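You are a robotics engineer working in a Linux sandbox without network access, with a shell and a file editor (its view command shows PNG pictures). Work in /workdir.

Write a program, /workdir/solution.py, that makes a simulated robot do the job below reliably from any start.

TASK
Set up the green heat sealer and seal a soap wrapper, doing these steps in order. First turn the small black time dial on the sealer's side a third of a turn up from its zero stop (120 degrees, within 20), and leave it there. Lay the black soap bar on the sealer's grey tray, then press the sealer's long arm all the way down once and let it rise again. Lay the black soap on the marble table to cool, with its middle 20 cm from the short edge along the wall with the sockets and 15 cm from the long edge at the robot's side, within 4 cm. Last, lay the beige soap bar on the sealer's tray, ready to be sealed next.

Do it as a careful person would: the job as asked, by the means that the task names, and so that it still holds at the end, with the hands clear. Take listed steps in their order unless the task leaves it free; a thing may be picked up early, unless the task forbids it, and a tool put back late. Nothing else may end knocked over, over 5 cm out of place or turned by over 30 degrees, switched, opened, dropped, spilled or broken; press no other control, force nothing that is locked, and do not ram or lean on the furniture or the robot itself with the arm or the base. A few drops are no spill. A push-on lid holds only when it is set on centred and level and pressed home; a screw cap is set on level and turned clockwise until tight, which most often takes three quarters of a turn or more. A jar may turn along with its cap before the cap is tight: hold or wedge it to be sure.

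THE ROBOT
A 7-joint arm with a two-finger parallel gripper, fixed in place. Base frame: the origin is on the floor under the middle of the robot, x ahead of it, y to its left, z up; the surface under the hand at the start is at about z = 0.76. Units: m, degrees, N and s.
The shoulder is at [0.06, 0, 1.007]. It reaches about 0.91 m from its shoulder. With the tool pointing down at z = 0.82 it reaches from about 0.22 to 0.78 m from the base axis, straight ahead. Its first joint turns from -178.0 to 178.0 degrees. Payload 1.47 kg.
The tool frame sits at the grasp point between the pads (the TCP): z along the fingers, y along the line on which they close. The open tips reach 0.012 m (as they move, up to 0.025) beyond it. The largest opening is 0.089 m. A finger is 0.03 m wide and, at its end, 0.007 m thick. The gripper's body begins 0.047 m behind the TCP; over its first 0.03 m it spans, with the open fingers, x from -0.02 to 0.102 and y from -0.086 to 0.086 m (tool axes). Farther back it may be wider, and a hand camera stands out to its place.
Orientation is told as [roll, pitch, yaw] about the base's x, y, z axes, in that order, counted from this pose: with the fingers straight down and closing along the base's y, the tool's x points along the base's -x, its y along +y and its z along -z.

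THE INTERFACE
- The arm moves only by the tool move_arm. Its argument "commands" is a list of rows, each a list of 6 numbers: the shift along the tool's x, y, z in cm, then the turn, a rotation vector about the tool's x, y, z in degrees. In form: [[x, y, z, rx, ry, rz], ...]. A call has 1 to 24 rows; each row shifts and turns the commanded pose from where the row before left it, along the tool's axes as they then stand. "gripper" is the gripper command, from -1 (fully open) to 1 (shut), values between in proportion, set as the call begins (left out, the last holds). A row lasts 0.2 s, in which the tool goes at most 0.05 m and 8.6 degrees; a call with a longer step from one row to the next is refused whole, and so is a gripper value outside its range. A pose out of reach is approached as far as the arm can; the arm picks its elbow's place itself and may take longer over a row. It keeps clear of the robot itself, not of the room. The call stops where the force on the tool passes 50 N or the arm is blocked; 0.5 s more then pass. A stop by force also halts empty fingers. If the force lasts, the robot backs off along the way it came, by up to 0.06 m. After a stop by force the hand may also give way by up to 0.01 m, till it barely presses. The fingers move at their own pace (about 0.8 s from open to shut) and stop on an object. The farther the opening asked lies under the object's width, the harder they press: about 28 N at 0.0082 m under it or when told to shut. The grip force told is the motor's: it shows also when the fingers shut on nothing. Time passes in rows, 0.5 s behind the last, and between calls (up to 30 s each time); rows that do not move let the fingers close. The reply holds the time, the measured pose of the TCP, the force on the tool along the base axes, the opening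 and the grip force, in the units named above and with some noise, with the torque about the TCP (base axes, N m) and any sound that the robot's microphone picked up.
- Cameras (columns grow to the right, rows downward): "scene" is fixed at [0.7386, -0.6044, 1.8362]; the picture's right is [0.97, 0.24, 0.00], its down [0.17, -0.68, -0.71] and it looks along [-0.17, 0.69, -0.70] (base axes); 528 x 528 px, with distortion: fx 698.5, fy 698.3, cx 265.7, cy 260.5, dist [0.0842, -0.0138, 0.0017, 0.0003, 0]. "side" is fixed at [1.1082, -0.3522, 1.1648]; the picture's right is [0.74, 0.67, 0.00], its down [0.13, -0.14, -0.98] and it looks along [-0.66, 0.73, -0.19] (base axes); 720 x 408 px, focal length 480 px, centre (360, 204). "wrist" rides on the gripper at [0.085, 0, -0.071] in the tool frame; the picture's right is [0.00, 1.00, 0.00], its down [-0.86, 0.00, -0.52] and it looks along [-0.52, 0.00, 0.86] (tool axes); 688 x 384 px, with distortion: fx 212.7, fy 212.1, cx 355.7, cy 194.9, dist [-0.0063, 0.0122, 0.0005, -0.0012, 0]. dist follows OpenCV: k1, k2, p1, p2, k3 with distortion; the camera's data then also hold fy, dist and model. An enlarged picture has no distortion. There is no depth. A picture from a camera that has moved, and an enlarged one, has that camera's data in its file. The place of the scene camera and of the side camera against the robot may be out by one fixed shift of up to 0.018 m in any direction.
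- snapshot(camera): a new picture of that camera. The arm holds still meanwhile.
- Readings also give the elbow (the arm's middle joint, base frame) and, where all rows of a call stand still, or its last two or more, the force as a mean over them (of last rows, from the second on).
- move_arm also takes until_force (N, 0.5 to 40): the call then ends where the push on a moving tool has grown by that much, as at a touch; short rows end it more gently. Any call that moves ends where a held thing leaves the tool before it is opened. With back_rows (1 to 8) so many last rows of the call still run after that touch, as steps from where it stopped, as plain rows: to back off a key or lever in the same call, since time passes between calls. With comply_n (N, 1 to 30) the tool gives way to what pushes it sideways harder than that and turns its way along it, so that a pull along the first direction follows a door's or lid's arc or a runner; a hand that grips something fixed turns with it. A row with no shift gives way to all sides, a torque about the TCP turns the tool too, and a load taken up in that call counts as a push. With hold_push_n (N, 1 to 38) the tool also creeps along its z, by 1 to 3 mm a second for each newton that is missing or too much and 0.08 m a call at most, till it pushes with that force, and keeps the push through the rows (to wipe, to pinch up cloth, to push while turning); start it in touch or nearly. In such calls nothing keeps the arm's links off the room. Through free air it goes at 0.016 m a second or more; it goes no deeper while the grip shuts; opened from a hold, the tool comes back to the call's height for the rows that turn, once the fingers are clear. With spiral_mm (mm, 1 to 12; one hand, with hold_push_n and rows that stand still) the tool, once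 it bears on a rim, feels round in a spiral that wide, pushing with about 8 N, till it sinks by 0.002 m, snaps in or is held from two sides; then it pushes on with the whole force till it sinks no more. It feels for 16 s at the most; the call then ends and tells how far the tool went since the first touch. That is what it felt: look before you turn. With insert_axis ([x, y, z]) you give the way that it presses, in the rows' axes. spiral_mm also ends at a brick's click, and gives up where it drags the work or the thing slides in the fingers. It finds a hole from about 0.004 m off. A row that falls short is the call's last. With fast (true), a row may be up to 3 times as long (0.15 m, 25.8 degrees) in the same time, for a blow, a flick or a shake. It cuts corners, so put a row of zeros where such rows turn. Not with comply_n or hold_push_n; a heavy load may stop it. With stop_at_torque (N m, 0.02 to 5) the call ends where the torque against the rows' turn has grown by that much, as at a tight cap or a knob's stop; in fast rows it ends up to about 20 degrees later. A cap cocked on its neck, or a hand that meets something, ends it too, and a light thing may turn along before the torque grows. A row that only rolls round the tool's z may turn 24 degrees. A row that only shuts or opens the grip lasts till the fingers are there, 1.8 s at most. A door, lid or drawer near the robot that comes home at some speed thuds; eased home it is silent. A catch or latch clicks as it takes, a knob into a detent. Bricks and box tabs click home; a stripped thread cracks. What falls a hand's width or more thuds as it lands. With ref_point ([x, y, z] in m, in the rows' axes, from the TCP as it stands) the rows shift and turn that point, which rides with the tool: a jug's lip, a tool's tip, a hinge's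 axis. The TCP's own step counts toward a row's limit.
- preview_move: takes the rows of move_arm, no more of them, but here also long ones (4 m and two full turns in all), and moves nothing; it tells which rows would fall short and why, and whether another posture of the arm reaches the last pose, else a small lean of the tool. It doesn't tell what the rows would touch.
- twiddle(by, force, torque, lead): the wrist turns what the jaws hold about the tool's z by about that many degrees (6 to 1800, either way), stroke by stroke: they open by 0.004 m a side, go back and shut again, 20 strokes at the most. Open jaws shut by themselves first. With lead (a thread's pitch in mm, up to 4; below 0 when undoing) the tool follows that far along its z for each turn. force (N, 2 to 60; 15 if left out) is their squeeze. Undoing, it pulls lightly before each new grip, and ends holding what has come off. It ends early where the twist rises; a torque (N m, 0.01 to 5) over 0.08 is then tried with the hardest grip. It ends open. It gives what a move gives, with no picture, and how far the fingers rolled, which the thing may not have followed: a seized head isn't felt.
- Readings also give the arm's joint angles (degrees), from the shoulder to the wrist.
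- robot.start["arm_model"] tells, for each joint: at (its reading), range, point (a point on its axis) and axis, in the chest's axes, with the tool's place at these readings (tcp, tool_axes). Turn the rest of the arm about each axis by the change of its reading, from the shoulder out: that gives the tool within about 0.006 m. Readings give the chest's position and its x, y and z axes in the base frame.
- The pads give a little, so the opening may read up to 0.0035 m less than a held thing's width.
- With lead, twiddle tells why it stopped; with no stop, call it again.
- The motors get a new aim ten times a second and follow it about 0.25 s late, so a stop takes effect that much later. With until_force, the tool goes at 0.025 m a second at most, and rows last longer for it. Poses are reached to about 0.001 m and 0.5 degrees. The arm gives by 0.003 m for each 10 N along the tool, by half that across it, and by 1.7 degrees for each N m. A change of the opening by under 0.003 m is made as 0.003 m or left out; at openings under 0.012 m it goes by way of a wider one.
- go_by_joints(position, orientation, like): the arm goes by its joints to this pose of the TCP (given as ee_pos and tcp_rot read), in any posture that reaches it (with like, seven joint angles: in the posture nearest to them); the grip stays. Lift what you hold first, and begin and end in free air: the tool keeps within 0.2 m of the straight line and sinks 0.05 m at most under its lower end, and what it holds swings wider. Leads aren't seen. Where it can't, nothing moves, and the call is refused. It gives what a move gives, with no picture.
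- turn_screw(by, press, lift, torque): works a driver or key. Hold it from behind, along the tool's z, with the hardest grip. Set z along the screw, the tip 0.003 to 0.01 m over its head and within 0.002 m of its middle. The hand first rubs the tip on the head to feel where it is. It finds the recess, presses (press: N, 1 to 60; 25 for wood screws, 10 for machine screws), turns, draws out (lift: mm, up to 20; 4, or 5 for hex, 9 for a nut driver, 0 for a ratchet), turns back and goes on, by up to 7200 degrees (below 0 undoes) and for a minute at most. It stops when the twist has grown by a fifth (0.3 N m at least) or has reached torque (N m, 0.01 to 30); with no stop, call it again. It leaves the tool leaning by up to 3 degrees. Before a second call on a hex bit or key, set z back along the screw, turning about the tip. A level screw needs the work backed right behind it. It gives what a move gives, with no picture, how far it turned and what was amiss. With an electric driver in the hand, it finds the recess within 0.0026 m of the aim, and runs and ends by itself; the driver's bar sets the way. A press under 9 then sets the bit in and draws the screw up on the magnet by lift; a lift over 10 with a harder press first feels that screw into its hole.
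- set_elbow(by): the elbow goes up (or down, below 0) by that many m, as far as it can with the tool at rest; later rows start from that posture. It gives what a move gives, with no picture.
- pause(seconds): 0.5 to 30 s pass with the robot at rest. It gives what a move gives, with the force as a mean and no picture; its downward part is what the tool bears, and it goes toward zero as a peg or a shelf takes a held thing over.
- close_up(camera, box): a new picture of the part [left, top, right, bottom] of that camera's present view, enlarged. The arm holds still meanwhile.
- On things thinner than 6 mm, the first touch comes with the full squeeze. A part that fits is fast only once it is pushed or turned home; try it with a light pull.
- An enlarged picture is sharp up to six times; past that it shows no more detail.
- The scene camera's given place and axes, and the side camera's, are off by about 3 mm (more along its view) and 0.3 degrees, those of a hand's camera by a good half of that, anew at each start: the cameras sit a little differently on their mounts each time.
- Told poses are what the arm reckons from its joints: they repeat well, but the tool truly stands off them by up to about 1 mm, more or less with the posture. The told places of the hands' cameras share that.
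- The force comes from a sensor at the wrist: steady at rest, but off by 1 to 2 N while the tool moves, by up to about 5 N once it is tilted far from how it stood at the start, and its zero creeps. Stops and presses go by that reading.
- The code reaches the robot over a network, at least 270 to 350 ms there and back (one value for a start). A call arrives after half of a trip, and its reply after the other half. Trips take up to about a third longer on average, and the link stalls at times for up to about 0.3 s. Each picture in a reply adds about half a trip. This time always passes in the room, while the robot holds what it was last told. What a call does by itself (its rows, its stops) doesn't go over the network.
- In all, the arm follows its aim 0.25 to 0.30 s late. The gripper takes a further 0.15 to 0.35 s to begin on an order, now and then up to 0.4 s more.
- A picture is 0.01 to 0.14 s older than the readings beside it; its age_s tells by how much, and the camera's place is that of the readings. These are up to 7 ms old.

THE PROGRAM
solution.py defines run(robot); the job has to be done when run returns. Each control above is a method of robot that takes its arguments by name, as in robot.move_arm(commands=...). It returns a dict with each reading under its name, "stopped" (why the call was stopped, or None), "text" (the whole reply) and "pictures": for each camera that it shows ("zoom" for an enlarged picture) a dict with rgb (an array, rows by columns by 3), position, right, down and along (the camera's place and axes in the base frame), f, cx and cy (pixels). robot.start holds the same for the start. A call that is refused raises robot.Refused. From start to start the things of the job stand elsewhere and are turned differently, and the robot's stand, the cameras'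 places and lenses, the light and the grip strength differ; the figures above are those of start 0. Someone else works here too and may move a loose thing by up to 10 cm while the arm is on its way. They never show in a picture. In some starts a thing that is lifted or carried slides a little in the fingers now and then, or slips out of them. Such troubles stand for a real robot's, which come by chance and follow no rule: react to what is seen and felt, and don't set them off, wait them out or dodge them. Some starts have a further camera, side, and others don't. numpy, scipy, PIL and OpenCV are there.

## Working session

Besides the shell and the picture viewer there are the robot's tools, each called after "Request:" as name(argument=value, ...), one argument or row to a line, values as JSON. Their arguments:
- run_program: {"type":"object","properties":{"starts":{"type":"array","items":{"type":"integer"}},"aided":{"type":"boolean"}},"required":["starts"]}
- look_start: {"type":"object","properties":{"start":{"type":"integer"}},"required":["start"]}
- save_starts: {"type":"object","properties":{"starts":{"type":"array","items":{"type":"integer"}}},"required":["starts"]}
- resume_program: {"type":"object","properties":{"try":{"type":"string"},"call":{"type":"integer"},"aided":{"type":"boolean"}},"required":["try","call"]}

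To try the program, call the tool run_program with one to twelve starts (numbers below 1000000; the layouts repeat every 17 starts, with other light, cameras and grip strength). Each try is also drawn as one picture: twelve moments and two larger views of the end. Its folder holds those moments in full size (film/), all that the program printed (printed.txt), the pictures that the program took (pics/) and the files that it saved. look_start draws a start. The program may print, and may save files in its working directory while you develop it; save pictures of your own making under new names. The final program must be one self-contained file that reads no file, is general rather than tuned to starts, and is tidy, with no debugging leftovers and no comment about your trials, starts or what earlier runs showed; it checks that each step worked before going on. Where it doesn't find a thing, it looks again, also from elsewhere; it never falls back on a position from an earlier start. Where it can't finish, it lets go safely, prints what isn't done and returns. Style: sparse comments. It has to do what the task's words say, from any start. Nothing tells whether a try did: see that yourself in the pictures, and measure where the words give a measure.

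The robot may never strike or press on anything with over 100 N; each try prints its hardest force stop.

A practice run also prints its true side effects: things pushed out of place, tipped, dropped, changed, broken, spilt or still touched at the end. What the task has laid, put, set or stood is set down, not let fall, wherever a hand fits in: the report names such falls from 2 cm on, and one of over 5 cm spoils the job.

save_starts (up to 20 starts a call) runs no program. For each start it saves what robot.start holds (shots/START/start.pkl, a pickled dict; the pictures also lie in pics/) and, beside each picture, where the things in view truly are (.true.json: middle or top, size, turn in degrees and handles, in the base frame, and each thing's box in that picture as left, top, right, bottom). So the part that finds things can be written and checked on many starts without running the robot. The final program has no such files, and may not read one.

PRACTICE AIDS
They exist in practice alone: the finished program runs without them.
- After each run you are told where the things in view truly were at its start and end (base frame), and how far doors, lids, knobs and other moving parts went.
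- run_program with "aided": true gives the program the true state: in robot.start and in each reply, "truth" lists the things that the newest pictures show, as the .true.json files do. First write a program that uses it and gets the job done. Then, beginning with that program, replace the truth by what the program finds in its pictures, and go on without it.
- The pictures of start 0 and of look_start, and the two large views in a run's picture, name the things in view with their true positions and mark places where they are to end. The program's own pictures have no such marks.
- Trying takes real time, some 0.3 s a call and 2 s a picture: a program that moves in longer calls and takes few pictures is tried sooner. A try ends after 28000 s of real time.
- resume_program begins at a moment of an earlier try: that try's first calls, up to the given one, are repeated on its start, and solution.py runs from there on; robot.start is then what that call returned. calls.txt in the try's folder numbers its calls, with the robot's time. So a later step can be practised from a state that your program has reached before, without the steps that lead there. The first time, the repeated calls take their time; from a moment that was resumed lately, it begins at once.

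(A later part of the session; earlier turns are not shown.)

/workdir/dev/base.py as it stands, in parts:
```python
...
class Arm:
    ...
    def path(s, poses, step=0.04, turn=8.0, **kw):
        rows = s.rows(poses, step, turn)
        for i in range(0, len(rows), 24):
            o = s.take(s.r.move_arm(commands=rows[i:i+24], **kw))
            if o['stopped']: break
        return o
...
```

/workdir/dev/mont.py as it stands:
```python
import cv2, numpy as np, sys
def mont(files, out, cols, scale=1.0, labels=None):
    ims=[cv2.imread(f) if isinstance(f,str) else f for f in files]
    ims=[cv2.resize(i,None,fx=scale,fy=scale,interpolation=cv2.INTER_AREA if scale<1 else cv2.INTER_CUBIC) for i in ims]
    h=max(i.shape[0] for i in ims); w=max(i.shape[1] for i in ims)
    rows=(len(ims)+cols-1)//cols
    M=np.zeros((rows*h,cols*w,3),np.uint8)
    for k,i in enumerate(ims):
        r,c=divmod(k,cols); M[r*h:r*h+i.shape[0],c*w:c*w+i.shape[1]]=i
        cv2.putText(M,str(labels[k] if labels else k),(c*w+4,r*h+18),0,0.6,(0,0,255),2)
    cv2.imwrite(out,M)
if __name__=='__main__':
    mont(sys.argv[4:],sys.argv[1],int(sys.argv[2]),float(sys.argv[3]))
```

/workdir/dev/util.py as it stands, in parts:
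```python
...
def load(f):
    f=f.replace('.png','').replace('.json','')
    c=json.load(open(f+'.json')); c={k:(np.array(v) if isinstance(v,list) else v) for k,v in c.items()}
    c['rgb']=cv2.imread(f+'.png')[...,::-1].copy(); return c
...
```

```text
35, 0.78]], 'top_z': 0.9}, {'name': 'zip pouch', 'centre': [0.6, -0.08, 0.776], 'size': [0.11, 0.17, 0.033], 'yaw': -8.0, 'tilt': 0, 'foot_top_z': [0.76, 0.793]}, {'name': 'heat sealer', 'centre': [0.725, 0.262, 0.81], 'size': [0.33, 0.235, 0.1], 'yaw': 0.0, 'tilt': 0, 'foot_top_z': [0.76, 0.86]}], 'pictures': {}}
[ 0.488 -0.014  0.772] -85.0 20 [93.0, 82.3, -105.5, 125.5, 59.1, 85.4, 49.8] None
{'stopped': None, 'text': 'would fall short: row 2, 3, 4 (row 2: joint 1, 4 at its end (1 is at the shoulder); short by 0.144 m and 37.0 degrees; no clear posture reaches the last pose from here)', 'would fall short': 'row 2, 3, 4 (row 2: joint 1, 4 at its end (1 is at the shoulder); short by 0.144 m and 37.0 degrees; no clear posture reaches the last pose from here)', 'truth': [{'name': 'sealer time dial', 'centre': [0.62, 0.292, 0.79], 'handles': [[0.62, 0.29, 0.79]], 'moves': 'turns', 'axis': [0.0, 1.0, 0.0], 'pivot': [0.62, 0.3, 0.79], 'now': 0.0, 'shut_open': [0.0, 240.0]}, {'name': 'soap bar', 'centre': [0.388, 0.21, 0.772], 'size': [0.08, 0.055, 0.024], 'yaw': -88.0, 'tilt': 0, 'foot_top_z': [0.76, 0.784]}, {'name': 'sealer tray', 'top': [0.755, 0.271, 0.818], 'size': [0.124, 0.18], 'yaw': 0.0}, {'name': 'sealer arm', 'centre': [0.743, 0.34, 0.912], 'handles': [[0.815, 0.34, 0.971]], 'moves': 'turns', 'axis': [0.0, -1.0, 0.0], 'pivot': [0.585, 0.34, 0.845], 'now': 22.0, 'shut_open': [22.0, 0.0]}, {'name': 'soap bar', 'centre': [0.488, -0.014, 0.772], 'size': [0.08, 0.055, 0.024], 'yaw': -85.0, 'tilt': 0, 'foot_top_z': [0.76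, 0.784]}, {'name': 'zip pouch', 'centre': [0.6, -0.08, 0.776], 'size': [0.11, 0.17, 0.033], 'yaw': -8.0, 'tilt': 0, 'foot_top_z': [0.76, 0.793]}, {'name': 'zip pouch', 'centre': [0.715, 0.075, 0.776], 'size': [0.11, 0.17, 0.033], 'yaw': -86.0, 'tilt': 0, 'foot_top_z': [0.76, 0.793]}, {'name': 'parcel scale tare button', 'centre': [0.864, 0.005, 0.779], 'handles': [[0.864, 0.005, 0.781]], 'moves': 'slides', 'axis': [0.0, 0.0, -1.0], 'now': -0.0, 'shut_open': [0.0, 0.002]}, {'name': 'heat sealer', 'centre': [0.725, 0.262, 0.81], 'size': [0.33, 0.235, 0.1], 'yaw': 0.0, 'tilt': 0, 'foot_top_z': [0.76, 0.86]}, {'name': 'heat sealer plug', 'centre': [0.515, 0.458, 0.93], 'size': [0.036, 0.04, 0.043], 'yaw': 0.0, 'tilt': 90, 'foot_top_z': [0.91, 0.95]}, {'name': 'heat sealer cord', 'centre': [0.523, 0.422, 0.804], 'corners': [[0.558, 0.35, 0.78], [0.514, 0.453, 0.821], [0.514, 0.453, 0.821], [0.558, 0.35, 0.78]], 'top_z': 0.9}], 'pictures': {}}

start 7: the program ran to its end; ended at 27 s after 20 calls; force stops 0; side effects: none; picture: runs/005_start7/film.png
truly, at the start (base frame, m): sealer time dial middle [0.67, 0.242, 0.79], turned to 0.0 degrees (shut 0.0, open 240.0); soap bar middle [0.416, 0.084, 0.772], turned 137.0 degrees; sealer tray top [0.805, 0.221, 0.818], turned 0.0 degrees; sealer arm middle [0.793, 0.29, 0.912], turned to 22.0 degrees (shut 22.0, open 0.0); marble table top [0.85, -0.565, 0.76], turned -90.0 degrees; soap bar middle [0.54, 0.178, 0.772], turned -129.0 degrees
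truly, at the end (base frame, m): sealer time dial middle [0.67, 0.242, 0.79], turned to 0.0 degrees (shut 0.0, open 240.0); soap bar middle [0.416, 0.084, 0.772], turned 137.0 degrees; sealer tray top [0.805, 0.221, 0.818], turned 0.0 degrees; sealer arm middle [0.793, 0.29, 0.912], turned to 22.0 degrees (shut 22.0, open 0.0); soap bar middle [0.54, 0.178, 0.772], turned -129.0 degrees; heat sealer plug middle [0.565, 0.408, 0.93], turned 0.0 degrees; heat sealer cord middle [0.573, 0.372, 0.804]; zip pouch middle [0.765, 0.025, 0.776], turned -86.0 degrees; heat sealer middle [0.775, 0.212, 0.81], turned 0.0 degrees; zip pouch middle [0.65, -0.13, 0.776], turned -8.0 degrees
truly, parts that move: sealer time dial turns from 0 (shut) to 240 (open) degrees: 0 at the start, 0 to 0 on the way, 0 at the end; sealer arm turns from 22 (shut) to 0 (open) degrees: 22 at the start, 22 to 22 on the way, 22 at the end
: 90, 'foot_top_z': [0.91, 0.95]}, {'name': 'heat sealer cord', 'centre': [0.573, 0.372, 0.804], 'corners': [[0.608, 0.3, 0.78], [0.564, 0.403, 0.821], [0.564, 0.403, 0.821], [0.608, 0.3, 0.78]], 'top_z': 0.9}, {'name': 'zip pouch', 'centre': [0.765, 0.025, 0.776], 'size': [0.11, 0.17, 0.033], 'yaw': -86.0, 'tilt': 0, 'foot_top_z': [0.76, 0.793]}, {'name': 'zip pouch', 'centre': [0.65, -0.13, 0.776], 'size': [0.11, 0.17, 0.033], 'yaw': -8.0, 'tilt': 0, 'foot_top_z': [0.76, 0.793]}], 'pictures': {}}
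[0.54  0.178 0.772] 50.999999999999986 20 [46.3, -6.3, -32.2, 137.9, 15.6, 32.7, -49.1] None
{'stopped': None, 'text': 'would fall short: row 1, 2, 3 (row 1: joint 4 at its end (1 is at the shoulder); short by 0.145 m and 20.0 degrees; no clear posture reaches the last pose from here)', 'would fall short': 'row 1, 2, 3 (row 1: joint 4 at its end (1 is at the shoulder); short by 0.145 m and 20.0 degrees; no clear posture reaches the last pose from here)', 'truth': [{'name': 'sealer time dial', 'centre': [0.67, 0.242, 0.79], 'handles': [[0.67, 0.24, 0.79]], 'moves': 'turns', 'axis': [0.0, 1.0, 0.0], 'pivot': [0.67, 0.25, 0.79], 'now': 0.0, 'shut_open': [0.0, 240.0]}, {'name': 'soap bar', 'centre': [0.416, 0.084, 0.772], 'size': [0.08, 0.055, 0.024], 'yaw': 137.0, 'tilt': 0, 'foot_top_z': [0.76, 0.784]}, {'name': 'sealer tray', 'top': [0.805, 0.221, 0.818], 'size': [0.124, 0.18], 'yaw': 0.0}, {'name': 'sealer arm', 'centre': [0.793, 0.29, 0.912], 'handles': [[0.865, 0.29, 0.971]], 'moves': 'turns', 'axis': [0.0, -1.0, 0.0], 'pivot': [0.635, 0.29, 0.845], 'now': 22.0, 'shut_open': [22.0, 0.0]}, {'name': 'soap bar', 'centre': [0.54, 0.178, 0.772], 'size': [0.08, 0.055, 0.024], 'yaw': -129.0, 'tilt': 0, 'foot_top_z': [0.76, 0.784]}, {'name': 'heat sealer plug', 'centre': [0.565, 0.408, 0.93], 'size': [0.036, 0.04, 0.043], 'yaw': 0.0, 'tilt': 90, 'foot_top_z': [0.91, 0.95]}, {'name': 'heat sealer cord', 'centre': [0.573, 0.372, 0.804], 'corners': [[0.608, 0.3, 0.78], [0.564, 0.403, 0.821], [0.564, 0.403, 0.821], [0.608, 0.3, 0.78]], 'top_z': 0.9}, {'name': 'zip pouch', 'centre': [0.765, 0.025, 0.776], 'size': [0.11, 0.17, 0.033], 'yaw': -86.0, 'tilt': 0, 'foot_top_z': [0.76, 0.793]}, {'name': 'heat sealer', 'centre': [0.775, 0.212, 0.81], 'size': [0.33, 0.235, 0.1], 'yaw': 0.0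, 'tilt': 0, 'foot_top_z': [0.76, 0.86]}, {'name': 'zip pouch', 'centre': [0.65, -0.13, 0.776], 'size': [0.11, 0.17, 0.033], 'yaw': -8.0, 'tilt': 0, 'foot_top_z': [0.76, 0.793]}], 'pictures': {}}

start 8: the program ran to its end; ended at 28 s after 20 calls; force stops 0; side effects: none; picture: runs/005_start8/film.png
truly, at the start (base frame, m): sealer time dial middle [0.67, 0.242, 0.79], turned to 0.0 degrees (shut 0.0, open 240.0); soap bar middle [0.396, 0.109, 0.772], turned 159.0 degrees; sealer tray top [0.805, 0.221, 0.818], turned 0.0 degrees; sealer arm middle [0.793, 0.29, 0.912], turned to 22.0 degrees (shut 22.0, open 0.0); marble table top [0.85, -0.565, 0.76], turned -90.0 degrees; soap bar middle [0.459, -0.089, 0.772], turned -83.0 degrees
truly, at the end (base frame, m): sealer time dial middle [0.67, 0.242, 0.79], turned to 0.0 degrees (shut 0.0, open 240.0); soap bar middle [0.396, 0.109, 0.772], turned 159.0 degrees; sealer tray top [0.805, 0.221, 0.818], turned 0.0 degrees; sealer arm middle [0.793, 0.29, 0.912], turned to 22.0 degrees (shut 22.0, open 0.0); soap bar middle [0.459, -0.089, 0.772], turned -83.0 degrees; zip pouch middle [0.65, -0.13, 0.776], turned -8.0 degrees; zip pouch middle [0.765, 0.025, 0.776], turned -86.0 degrees; zip pouch middle [0.645, -0.35, 0.776], turned 6.0 degrees
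truly, parts that move: sealer time dial turns from 0 (shut) to 240 (open) degrees: 0 at the start, 0 to 0 on the way, 0 at the end; sealer arm turns from 22 (shut) to 0 (open) degrees: 22 at the start, 22 to 22 on the way, 22 at the end; parcel scale tare button slides from 0 (shut) to 2 (open) mm: -0 at the start, -0 to -0 on the way, -0 at the end
 0.0], 'pivot': [0.635, 0.29, 0.845], 'now': 22.0, 'shut_open': [22.0, 0.0]}, {'name': 'soap bar', 'centre': [0.459, -0.089, 0.772], 'size': [0.08, 0.055, 0.024], 'yaw': -83.0, 'tilt': 0, 'foot_top_z': [0.76, 0.784]}, {'name': 'heat sealer plug', 'centre': [0.565, 0.408, 0.93], 'size': [0.036, 0.04, 0.043], 'yaw': 0.0, 'tilt': 90, 'foot_top_z': [0.91, 0.95]}, {'name': 'heat sealer cord', 'centre': [0.573, 0.372, 0.804], 'corners': [[0.608, 0.3, 0.78], [0.564, 0.403, 0.821], [0.564, 0.403, 0.821], [0.608, 0.3, 0.78]], 'top_z': 0.9}, {'name': 'zip pouch', 'centre': [0.65, -0.13, 0.776], 'size': [0.11, 0.17, 0.033], 'yaw': -8.0, 'tilt': 0, 'foot_top_z': [0.76, 0.793]}, {'name': 'zip pouch', 'centre': [0.765, 0.025, 0.776], 'size': [0.11, 0.17, 0.033], 'yaw': -86.0, 'tilt': 0, 'foot_top_z': [0.76, 0.793]}], 'pictures': {}}
[ 0.459 -0.089  0.772] -83.0 20 [-15.9, -11.6, 19.4, 140.0, -20.7, 51.6, 99.1] None
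{'stopped': None, 'text': 'would fall short: row 2, 3, 4 (row 2: joint 4 at its end (1 is at the shoulder); short by 0.129 m and 35.0 degrees; no clear posture reaches the last pose from here)', 'would fall short': 'row 2, 3, 4 (row 2: joint 4 at its end (1 is at the shoulder); short by 0.129 m and 35.0 degrees; no clear posture reaches the last pose from here)', 'truth': [{'name': 'sealer time dial', 'centre': [0.67, 0.242, 0.79], 'handles': [[0.67, 0.24, 0.79]], 'moves': 'turns', 'axis': [0.0, 1.0, 0.0], 'pivot': [0.67, 0.25, 0.79], 'now': 0.0, 'shut_open': [0.0, 240.0]}, {'name': 'soap bar', 'centre': [0.396, 0.109, 0.772], 'size': [0.08, 0.055, 0.024], 'yaw': 159.0, 'tilt': 0, 'foot_top_z': [0.76, 0.784]}, {'name': 'sealer tray', 'top': [0.805, 0.221, 0.818], 'size': [0.124, 0.18], 'yaw': 0.0}, {'name': 'sealer arm', 'centre': [0.793, 0.29, 0.912], 'handles': [[0.865, 0.29, 0.971]], 'moves': 'turns', 'axis': [0.0, -1.0, 0.0], 'pivot': [0.635, 0.29, 0.845], 'now': 22.0, 'shut_open': [22.0, 0.0]}, {'name': 'soap bar', 'centre': [0.459, -0.089, 0.772], 'size': [0.08, 0.055, 0.024], 'yaw': -83.0, 'tilt': 0, 'foot_top_z': [0.76, 0.784]}, {'name': 'zip pouch', 'centre': [0.65, -0.13, 0.776], 'size': [0.11, 0.17, 0.033], 'yaw': -8.0, 'tilt': 0, 'foot_top_z': [0.76, 0.793]}, {'name': 'zip pouch', 'centre': [0.765, 0.025, 0.776], 'size': [0.11, 0.17, 0.033], 'yaw': -86.0, 'tilt': 0, 'foot_top_z': [0.76, 0.793]}, {'name': 'zip pouch', 'centre': [0.645, -0.35, 0.776], 'size': [0.11, 0.17, 0.033], 'yaw': 6.0, 'tilt': 0, 'foot_top_z': [0.76, 0.793]}], 'pictures': {}}

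start 9: the program ran to its end; ended at 28 s after 20 calls; force stops 0; side effects: none; picture: runs/005_start9/film.png
truly, at the start (base frame, m): sealer time dial middle [0.62, 0.292, 0.79], turned to 0.0 degrees (shut 0.0, open 240.0); soap bar middle [0.453, 0.036, 0.772], turned 156.0 degrees; sealer tray top [0.755, 0.271, 0.818], turned 0.0 degrees; sealer arm middle [0.743, 0.34, 0.912], turned to 22.0 degrees (shut 22.0, open 0.0); marble table top [0.8, -0.515, 0.76], turned -90.0 degrees; soap bar middle [0.33, 0.132, 0.772], turned 62.0 degrees; heat sealer plug middle [0.515, 0.458, 0.93], turned 0.0 degrees
truly, at the end (base frame, m): sealer time dial middle [0.62, 0.292, 0.79], turned to 0.0 degrees (shut 0.0, open 240.0); soap bar middle [0.453, 0.036, 0.772], turned 156.0 degrees; sealer tray top [0.755, 0.271, 0.818], turned 0.0 degrees; sealer arm middle [0.743, 0.34, 0.912], turned to 22.0 degrees (shut 22.0, open 0.0); marble table top [0.8, -0.515, 0.76], turned -90.0 degrees; soap bar middle [0.33, 0.132, 0.772], turned 62.0 degrees; heat sealer plug middle [0.515, 0.458, 0.93], turned 0.0 degrees; zip pouch middle [0.6, -0.08, 0.776], turned -8.0 degrees; heat sealer cord middle [0.523, 0.422, 0.804]; zip pouch middle [0.715, 0.075, 0.776], turned -86.0 degrees
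truly, parts that move: sealer time dial turns from 0 (shut) to 240 (open) degrees: 0 at the start, 0 to 0 on the way, 0 at the end; sealer arm turns from 22 (shut) to 0 (open) degrees: 22 at the start, 22 to 22 on the way, 22 at the end; parcel scale tare button slides from 0 (shut) to 2 (open) mm: -0 at the start, -0 to -0 on the way, -0 at the end
t': 0, 'foot_top_z': [0.76, 0.784]}, {'name': 'zip pouch', 'centre': [0.6, -0.08, 0.776], 'size': [0.11, 0.17, 0.033], 'yaw': -8.0, 'tilt': 0, 'foot_top_z': [0.76, 0.793]}, {'name': 'zip pouch', 'centre': [0.715, 0.075, 0.776], 'size': [0.11, 0.17, 0.033], 'yaw': -86.0, 'tilt': 0, 'foot_top_z': [0.76, 0.793]}, {'name': 'heat sealer plug', 'centre': [0.515, 0.458, 0.93], 'size': [0.036, 0.04, 0.043], 'yaw': 0.0, 'tilt': 90, 'foot_top_z': [0.91, 0.95]}, {'name': 'heat sealer cord', 'centre': [0.523, 0.422, 0.804], 'corners': [[0.558, 0.35, 0.78], [0.514, 0.453, 0.821], [0.514, 0.453, 0.821], [0.558, 0.35, 0.78]], 'top_z': 0.9}], 'pictures': {}}
[0.33  0.132 0.772] 62.0 0 [36.0, -31.3, -9.2, 153.0, -5.8, 58.3, -30.6] None
{'stopped': None, 'text': 'would fall short: row 2, 3, 4 (row 2: joint 2, 4 at its end (1 is at the shoulder); short by 0.109 m and 30.0 degrees; no clear posture reaches the last pose from here)', 'would fall short': 'row 2, 3, 4 (row 2: joint 2, 4 at its end (1 is at the shoulder); short by 0.109 m and 30.0 degrees; no clear posture reaches the last pose from here)', 'truth': [{'name': 'sealer time dial', 'centre': [0.62, 0.292, 0.79], 'handles': [[0.62, 0.29, 0.79]], 'moves': 'turns', 'axis': [0.0, 1.0, 0.0], 'pivot': [0.62, 0.3, 0.79], 'now': 0.0, 'shut_open': [0.0, 240.0]}, {'name': 'soap bar', 'centre': [0.453, 0.036, 0.772], 'size': [0.08, 0.055, 0.024], 'yaw': 156.0, 'tilt': 0, 'foot_top_z': [0.76, 0.784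]}, {'name': 'sealer tray', 'top': [0.755, 0.271, 0.818], 'size': [0.124, 0.18], 'yaw': 0.0}, {'name': 'sealer arm', 'centre': [0.743, 0.34, 0.912], 'handles': [[0.815, 0.34, 0.971]], 'moves': 'turns', 'axis': [0.0, -1.0, 0.0], 'pivot': [0.585, 0.34, 0.845], 'now': 22.0, 'shut_open': [22.0, 0.0]}, {'name': 'soap bar', 'centre': [0.33, 0.132, 0.772], 'size': [0.08, 0.055, 0.024], 'yaw': 62.0, 'tilt': 0, 'foot_top_z': [0.76, 0.784]}, {'name': 'heat sealer plug', 'centre': [0.515, 0.458, 0.93], 'size': [0.036, 0.04, 0.043], 'yaw': 0.0, 'tilt': 90, 'foot_top_z': [0.91, 0.95]}, {'name': 'zip pouch', 'centre': [0.6, -0.08, 0.776], 'size': [0.11, 0.17, 0.033], 'yaw': -8.0, 'tilt': 0, 'foot_top_z': [0.76, 0.793]}, {'name': 'heat sealer cord', 'centre': [0.523, 0.422, 0.804], 'corners': [[0.558, 0.35, 0.78], [0.514, 0.453, 0.821], [0.514, 0.453, 0.821], [0.558, 0.35, 0.78]], 'top_z': 0.9}, {'name': 'zip pouch', 'centre': [0.715, 0.075, 0.776], 'size': [0.11, 0.17, 0.033], 'yaw': -86.0, 'tilt': 0, 'foot_top_z': [0.76, 0.793]}], 'pictures': {}}

start 10: the program ran to its end; ended at 30 s after 20 calls; force stops 0; side effects: none; picture: runs/005_start10/film.png
truly, at the start (base frame, m): sealer time dial middle [0.62, 0.192, 0.79], turned to 0.0 degrees (shut 0.0, open 240.0); soap bar middle [0.414, -0.138, 0.772], turned -117.0 degrees; sealer tray top [0.755, 0.171, 0.818], turned 0.0 degrees; sealer arm middle [0.743, 0.24, 0.912], turned to 22.0 degrees (shut 22.0, open 0.0); marble table top [0.8, -0.615, 0.76], turned -90.0 degrees; soap bar middle [0.316, 0.008, 0.772], turned 122.0 degrees; heat sealer plug middle [0.515, 0.358, 0.93], turned 0.0 degrees
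truly, at the end (base frame, m): sealer time dial middle [0.62, 0.192, 0.79], turned to 0.0 degrees (shut 0.0, open 240.0); soap bar middle [0.414, -0.138, 0.772], turned -117.0 degrees; sealer tray top [0.755, 0.171, 0.818], turned 0.0 degrees; sealer arm middle [0.743, 0.24, 0.912], turned to 22.0 degrees (shut 22.0, open 0.0); soap bar middle [0.316, 0.008, 0.772], turned 122.0 degrees; zip pouch middle [0.6, -0.18, 0.776], turned -8.0 degrees; heat sealer plug middle [0.515, 0.358, 0.93], turned 0.0 degrees; zip pouch middle [0.715, -0.025, 0.776], turned -86.0 degrees; heat sealer cord middle [0.523, 0.322, 0.804]
truly, parts that move: sealer time dial turns from 0 (shut) to 240 (open) degrees: 0 at the start, 0 to 0 on the way, 0 at the end; sealer arm turns from 22 (shut) to 0 (open) degrees: 22 at the start, 22 to 22 on the way, 22 at the end; parcel scale tare button slides from 0 (shut) to 2 (open) mm: -0 at the start, -0 to -0 on the way, -0 at the end
: [0.585, 0.24, 0.845], 'now': 22.0, 'shut_open': [22.0, 0.0]}, {'name': 'soap bar', 'centre': [0.316, 0.008, 0.772], 'size': [0.08, 0.055, 0.024], 'yaw': 122.0, 'tilt': 0, 'foot_top_z': [0.76, 0.784]}, {'name': 'zip pouch', 'centre': [0.6, -0.18, 0.776], 'size': [0.11, 0.17, 0.033], 'yaw': -8.0, 'tilt': 0, 'foot_top_z': [0.76, 0.793]}, {'name': 'zip pouch', 'centre': [0.595, -0.4, 0.776], 'size': [0.11, 0.17, 0.033], 'yaw': 6.0, 'tilt': 0, 'foot_top_z': [0.76, 0.793]}, {'name': 'zip pouch', 'centre': [0.715, -0.025, 0.776], 'size': [0.11, 0.17, 0.033], 'yaw': -86.0, 'tilt': 0, 'foot_top_z': [0.76, 0.793]}], 'pictures': {}}
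[0.316 0.008 0.772] -58.00000000000002 0 [-35.3, -50.6, 33.9, 158.7, 27.5, 68.8, 35.5] None
{'stopped': None, 'text': 'would fall short: row 2, 3, 4 (row 2: joint 2, 4 at its end (1 is at the shoulder); short by 0.097 m and 29.0 degrees; no clear posture reaches the last pose from here)', 'would fall short': 'row 2, 3, 4 (row 2: joint 2, 4 at its end (1 is at the shoulder); short by 0.097 m and 29.0 degrees; no clear posture reaches the last pose from here)', 'truth': [{'name': 'sealer time dial', 'centre': [0.62, 0.192, 0.79], 'handles': [[0.62, 0.19, 0.79]], 'moves': 'turns', 'axis': [0.0, 1.0, 0.0], 'pivot': [0.62, 0.2, 0.79], 'now': 0.0, 'shut_open': [0.0, 240.0]}, {'name': 'soap bar', 'centre': [0.414, -0.138, 0.772], 'size': [0.08, 0.055, 0.024], 'yaw': -117.0, 'tilt': 0, 'foot_top_z': [0.76, 0.784]}, {'name': 'sealer tray', 'top': [0.755, 0.171, 0.818], 'size': [0.124, 0.18], 'yaw': 0.0}, {'name': 'sealer arm', 'centre': [0.743, 0.24, 0.912], 'handles': [[0.815, 0.24, 0.971]], 'moves': 'turns', 'axis': [0.0, -1.0, 0.0], 'pivot': [0.585, 0.24, 0.845], 'now': 22.0, 'shut_open': [22.0, 0.0]}, {'name': 'soap bar', 'centre': [0.316, 0.008, 0.772], 'size': [0.08, 0.055, 0.024], 'yaw': 122.0, 'tilt': 0, 'foot_top_z': [0.76, 0.784]}, {'name': 'zip pouch', 'centre': [0.6, -0.18, 0.776], 'size': [0.11, 0.17, 0.033], 'yaw': -8.0, 'tilt': 0, 'foot_top_z': [0.76, 0.793]}, {'name': 'heat sealer plug', 'centre': [0.515, 0.358, 0.93], 'size': [0.036, 0.04, 0.043], 'yaw': 0.0, 'tilt': 90, 'foot_top_z': [0.91, 0.95]}, {'name': 'zip pouch', 'centre': [0.715, -0.025, 0.776], 'size': [0.11, 0.17, 0.033], 'yaw': -86.0, 'tilt': 0, 'foot_top_z': [0.76, 0.793]}, {'name': 'heat sealer cord', 'centre': [0.523, 0.322, 0.804], 'corners': [[0.558, 0.25, 0.78], [0.514, 0.353, 0.821], [0.514, 0.353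, 0.821], [0.558, 0.25, 0.78]], 'top_z': 0.9}], 'pictures': {}}

start 11: the program ran to its end; ended at 25 s after 20 calls; force stops 0; side effects: none; picture: runs/005_start11/film.png
truly, at the start (base frame, m): sealer time dial middle [0.67, 0.242, 0.79], turned to 0.0 degrees (shut 0.0, open 240.0); soap bar middle [0.549, 0.014, 0.772], turned 1.0 degrees; sealer tray top [0.805, 0.221, 0.818], turned 0.0 degrees; sealer arm middle [0.793, 0.29, 0.912], turned to 22.0 degrees (shut 22.0, open 0.0); soap bar middle [0.552, 0.193, 0.772], turned 72.0 degrees
truly, at the end (base frame, m): sealer time dial middle [0.67, 0.242, 0.79], turned to 0.0 degrees (shut 0.0, open 240.0); soap bar middle [0.549, 0.014, 0.772], turned 1.0 degrees; sealer tray top [0.805, 0.221, 0.818], turned 0.0 degrees; sealer arm middle [0.793, 0.29, 0.912], turned to 22.0 degrees (shut 22.0, open 0.0); soap bar middle [0.552, 0.193, 0.772], turned 72.0 degrees; heat sealer plug middle [0.565, 0.408, 0.93], turned 0.0 degrees; zip pouch middle [0.765, 0.025, 0.776], turned -86.0 degrees; heat sealer cord middle [0.573, 0.372, 0.804]; heat sealer middle [0.775, 0.212, 0.81], turned 0.0 degrees; zip pouch middle [0.65, -0.13, 0.776], turned -8.0 degrees
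truly, parts that move: sealer time dial turns from 0 (shut) to 240 (open) degrees: 0 at the start, 0 to 0 on the way, 0 at the end; sealer arm turns from 22 (shut) to 0 (open) degrees: 22 at the start, 22 to 22 on the way, 22 at the end; parcel scale tare button slides from 0 (shut) to 2 (open) mm: -0 at the start, -0 to -0 on the way, -0 at the end
], 'yaw': 0.0, 'tilt': 90, 'foot_top_z': [0.91, 0.95]}, {'name': 'heat sealer cord', 'centre': [0.573, 0.372, 0.804], 'corners': [[0.608, 0.3, 0.78], [0.564, 0.403, 0.821], [0.564, 0.403, 0.821], [0.608, 0.3, 0.78]], 'top_z': 0.9}, {'name': 'heat sealer', 'centre': [0.775, 0.212, 0.81], 'size': [0.33, 0.235, 0.1], 'yaw': 0.0, 'tilt': 0, 'foot_top_z': [0.76, 0.86]}, {'name': 'zip pouch', 'centre': [0.645, -0.35, 0.776], 'size': [0.11, 0.17, 0.033], 'yaw': 6.0, 'tilt': 0, 'foot_top_z': [0.76, 0.793]}], 'pictures': {}}
[0.552 0.193 0.772] 72.00000000000001 20 [17.9, 3.1, -6.8, 126.2, 25.8, 43.8, -78.9] None
{'stopped': None, 'text': "would fall short: row 2, 3, 4 (row 2: the arm would meet the robot's body; short by 0.167 m and 31.0 degrees; no clear posture reaches the last pose from here)", 'would fall short': "row 2, 3, 4 (row 2: the arm would meet the robot's body; short by 0.167 m and 31.0 degrees; no clear posture reaches the last pose from here)", 'truth': [{'name': 'sealer time dial', 'centre': [0.67, 0.242, 0.79], 'handles': [[0.67, 0.24, 0.79]], 'moves': 'turns', 'axis': [0.0, 1.0, 0.0], 'pivot': [0.67, 0.25, 0.79], 'now': 0.0, 'shut_open': [0.0, 240.0]}, {'name': 'soap bar', 'centre': [0.549, 0.014, 0.772], 'size': [0.08, 0.055, 0.024], 'yaw': 1.0, 'tilt': 0, 'foot_top_z': [0.76, 0.784]}, {'name': 'sealer tray', 'top': [0.805, 0.221, 0.818], 'size': [0.124, 0.18], 'yaw': 0.0}, {'name': 'sealer arm', 'centre': [0.793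, 0.29, 0.912], 'handles': [[0.865, 0.29, 0.971]], 'moves': 'turns', 'axis': [0.0, -1.0, 0.0], 'pivot': [0.635, 0.29, 0.845], 'now': 22.0, 'shut_open': [22.0, 0.0]}, {'name': 'soap bar', 'centre': [0.552, 0.193, 0.772], 'size': [0.08, 0.055, 0.024], 'yaw': 72.0, 'tilt': 0, 'foot_top_z': [0.76, 0.784]}, {'name': 'heat sealer plug', 'centre': [0.565, 0.408, 0.93], 'size': [0.036, 0.04, 0.043], 'yaw': 0.0, 'tilt': 90, 'foot_top_z': [0.91, 0.95]}, {'name': 'zip pouch', 'centre': [0.765, 0.025, 0.776], 'size': [0.11, 0.17, 0.033], 'yaw': -86.0, 'tilt': 0, 'foot_top_z': [0.76, 0.793]}, {'name': 'heat sealer cord', 'centre': [0.573, 0.372, 0.804], 'corners': [[0.608, 0.3, 0.78], [0.564, 0.403, 0.821], [0.564, 0.403, 0.821], [0.608, 0.3, 0.78]], 'top_z': 0.9}, {'name': 'heat sealer', 'centre': [0.775, 0.212, 0.81], 'size': [0.33, 0.235, 0.1], 'yaw': 0.0, 'tilt': 0, 'foot_top_z': [0.76, 0.86]}, {'name': 'zip pouch', 'centre': [0.65, -0.13, 0.776], 'size': [0.11, 0.17, 0.033], 'yaw': -8.0, 'tilt': 0, 'foot_top_z': [0.76, 0.793]}], 'pictures': {}}

start 12: the program ran to its end; ended at 25 s after 20 calls; force stops 0; side effects: none; picture: runs/005_start12/film.png
truly, at the start (base frame, m): sealer time dial middle [0.62, 0.242, 0.79], turned to 0.0 degrees (shut 0.0, open 240.0); soap bar middle [0.276, 0.052, 0.772], turned -170.0 degrees; sealer tray top [0.755, 0.221, 0.818], turned 0.0 degrees; sealer arm middle [0.743, 0.29, 0.912], turned to 22.0 degrees (shut 22.0, open 0.0); marble table top [0.8, -0.565, 0.76], turned -90.0 degrees; soap bar middle [0.472, 0.043, 0.772], turned 2.0 degrees; heat sealer plug middle [0.515, 0.408, 0.93], turned 0.0 degrees; heat sealer cord middle [0.523, 0.372, 0.804]
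truly, at the end (base frame, m): sealer time dial middle [0.62, 0.242, 0.79], turned to 0.0 degrees (shut 0.0, open 240.0); soap bar middle [0.276, 0.052, 0.772], turned -170.0 degrees; sealer tray top [0.755, 0.221, 0.818], turned 0.0 degrees; sealer arm middle [0.743, 0.29, 0.912], turned to 22.0 degrees (shut 22.0, open 0.0); soap bar middle [0.472, 0.043, 0.772], turned 2.0 degrees; zip pouch middle [0.6, -0.13, 0.776], turned -8.0 degrees; zip pouch middle [0.715, 0.025, 0.776], turned -86.0 degrees; heat sealer plug middle [0.515, 0.408, 0.93], turned 0.0 degrees; heat sealer cord middle [0.523, 0.372, 0.804]; heat sealer middle [0.725, 0.212, 0.81], turned 0.0 degrees
truly, parts that move: sealer time dial turns from 0 (shut) to 240 (open) degrees: 0 at the start, 0 to 0 on the way, 0 at the end; sealer arm turns from 22 (shut) to 0 (open) degrees: 22 at the start, 22 to 22 on the way, 22 at the end; parcel scale tare button slides from 0 (shut) to 2 (open) mm: -0 at the start, -0 to -0 on the way, -0 at the end
, 'pivot': [0.585, 0.29, 0.845], 'now': 22.0, 'shut_open': [22.0, 0.0]}, {'name': 'soap bar', 'centre': [0.472, 0.043, 0.772], 'size': [0.08, 0.055, 0.024], 'yaw': 2.0, 'tilt': 0, 'foot_top_z': [0.76, 0.784]}, {'name': 'zip pouch', 'centre': [0.6, -0.13, 0.776], 'size': [0.11, 0.17, 0.033], 'yaw': -8.0, 'tilt': 0, 'foot_top_z': [0.76, 0.793]}, {'name': 'heat sealer plug', 'centre': [0.515, 0.408, 0.93], 'size': [0.036, 0.04, 0.043], 'yaw': 0.0, 'tilt': 90, 'foot_top_z': [0.91, 0.95]}], 'pictures': {}}
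[0.472 0.043 0.772] 2.0000000000000044 20 [2.4, -29.6, 5.2, 160.8, 1.9, 29.5, 3.8] None
{'stopped': None, 'text': 'would fall short: row 1, 2, 3 (row 1: joint 2, 4 at its end (1 is at the shoulder); short by 0.135 m and 5.0 degrees; no clear posture reaches the last pose from here)', 'would fall short': 'row 1, 2, 3 (row 1: joint 2, 4 at its end (1 is at the shoulder); short by 0.135 m and 5.0 degrees; no clear posture reaches the last pose from here)', 'truth': [{'name': 'sealer time dial', 'centre': [0.62, 0.242, 0.79], 'handles': [[0.62, 0.24, 0.79]], 'moves': 'turns', 'axis': [0.0, 1.0, 0.0], 'pivot': [0.62, 0.25, 0.79], 'now': 0.0, 'shut_open': [0.0, 240.0]}, {'name': 'soap bar', 'centre': [0.276, 0.052, 0.772], 'size': [0.08, 0.055, 0.024], 'yaw': -170.0, 'tilt': 0, 'foot_top_z': [0.76, 0.784]}, {'name': 'sealer tray', 'top': [0.755, 0.221, 0.818], 'size': [0.124, 0.18], 'yaw': 0.0}, {'name': 'sealer arm', 'centre': [0.743, 0.29, 0.912], 'handles': [[0.815, 0.29, 0.971]], 'moves': 'turns', 'axis': [0.0, -1.0, 0.0], 'pivot': [0.585, 0.29, 0.845], 'now': 22.0, 'shut_open': [22.0, 0.0]}, {'name': 'soap bar', 'centre': [0.472, 0.043, 0.772], 'size': [0.08, 0.055, 0.024], 'yaw': 2.0, 'tilt': 0, 'foot_top_z': [0.76, 0.784]}, {'name': 'zip pouch', 'centre': [0.6, -0.13, 0.776], 'size': [0.11, 0.17, 0.033], 'yaw': -8.0, 'tilt': 0, 'foot_top_z': [0.76, 0.793]}, {'name': 'zip pouch', 'centre': [0.715, 0.025, 0.776], 'size': [0.11, 0.17, 0.033], 'yaw': -86.0, 'tilt': 0, 'foot_top_z': [0.76, 0.793]}, {'name': 'heat sealer plug', 'centre': [0.515, 0.408, 0.93], 'size': [0.036, 0.04, 0.043], 'yaw': 0.0, 'tilt': 90, 'foot_top_z': [0.91, 0.95]}, {'name': 'heat sealer cord', 'centre': [0.523, 0.372, 0.804], 'corners': [[0.558, 0.3, 0.78], [0.514, 0.403, 0.821], [0.514, 0.403, 0.821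], [0.558, 0.3, 0.78]], 'top_z': 0.9}, {'name': 'heat sealer', 'centre': [0.725, 0.212, 0.81], 'size': [0.33, 0.235, 0.1], 'yaw': 0.0, 'tilt': 0, 'foot_top_z': [0.76, 0.86]}], 'pictures': {}}
```

```bash
cd /workdir; cat >> dev/util.py <<'E'
def shots(d):
    log=pickle.load(open(d+'/log.pkl','rb'))
    fs=sorted(f for f in glob.glob(d+'/pics/*.png') if not os.path.basename(f).startswith('000'))
    out=[]
    for f,l in zip(fs,log):
        c=load(f); c.update(tag=l[0],truth=l[1],p=l[2],R=l[3],w=l[4],file=f); out.append(c)
    return out
E
python3 - <<'E'
import sys; sys.path.insert(0,'dev')
from util import *
S={i:shots(f'runs/005_start{i}') for i in range(1,13)}
ims=[];lab=[]
for i in [1,2,6,7,9,12]:
    for c in S[i]:
        if c['tag'] in('survey','sealer','nearzoom'): ims.append(c['rgb'][...,::-1].copy()); lab.append(i)
mont(ims,'dev/m1.png',3,0.85,lab)
E
```

```text
(no output)
```

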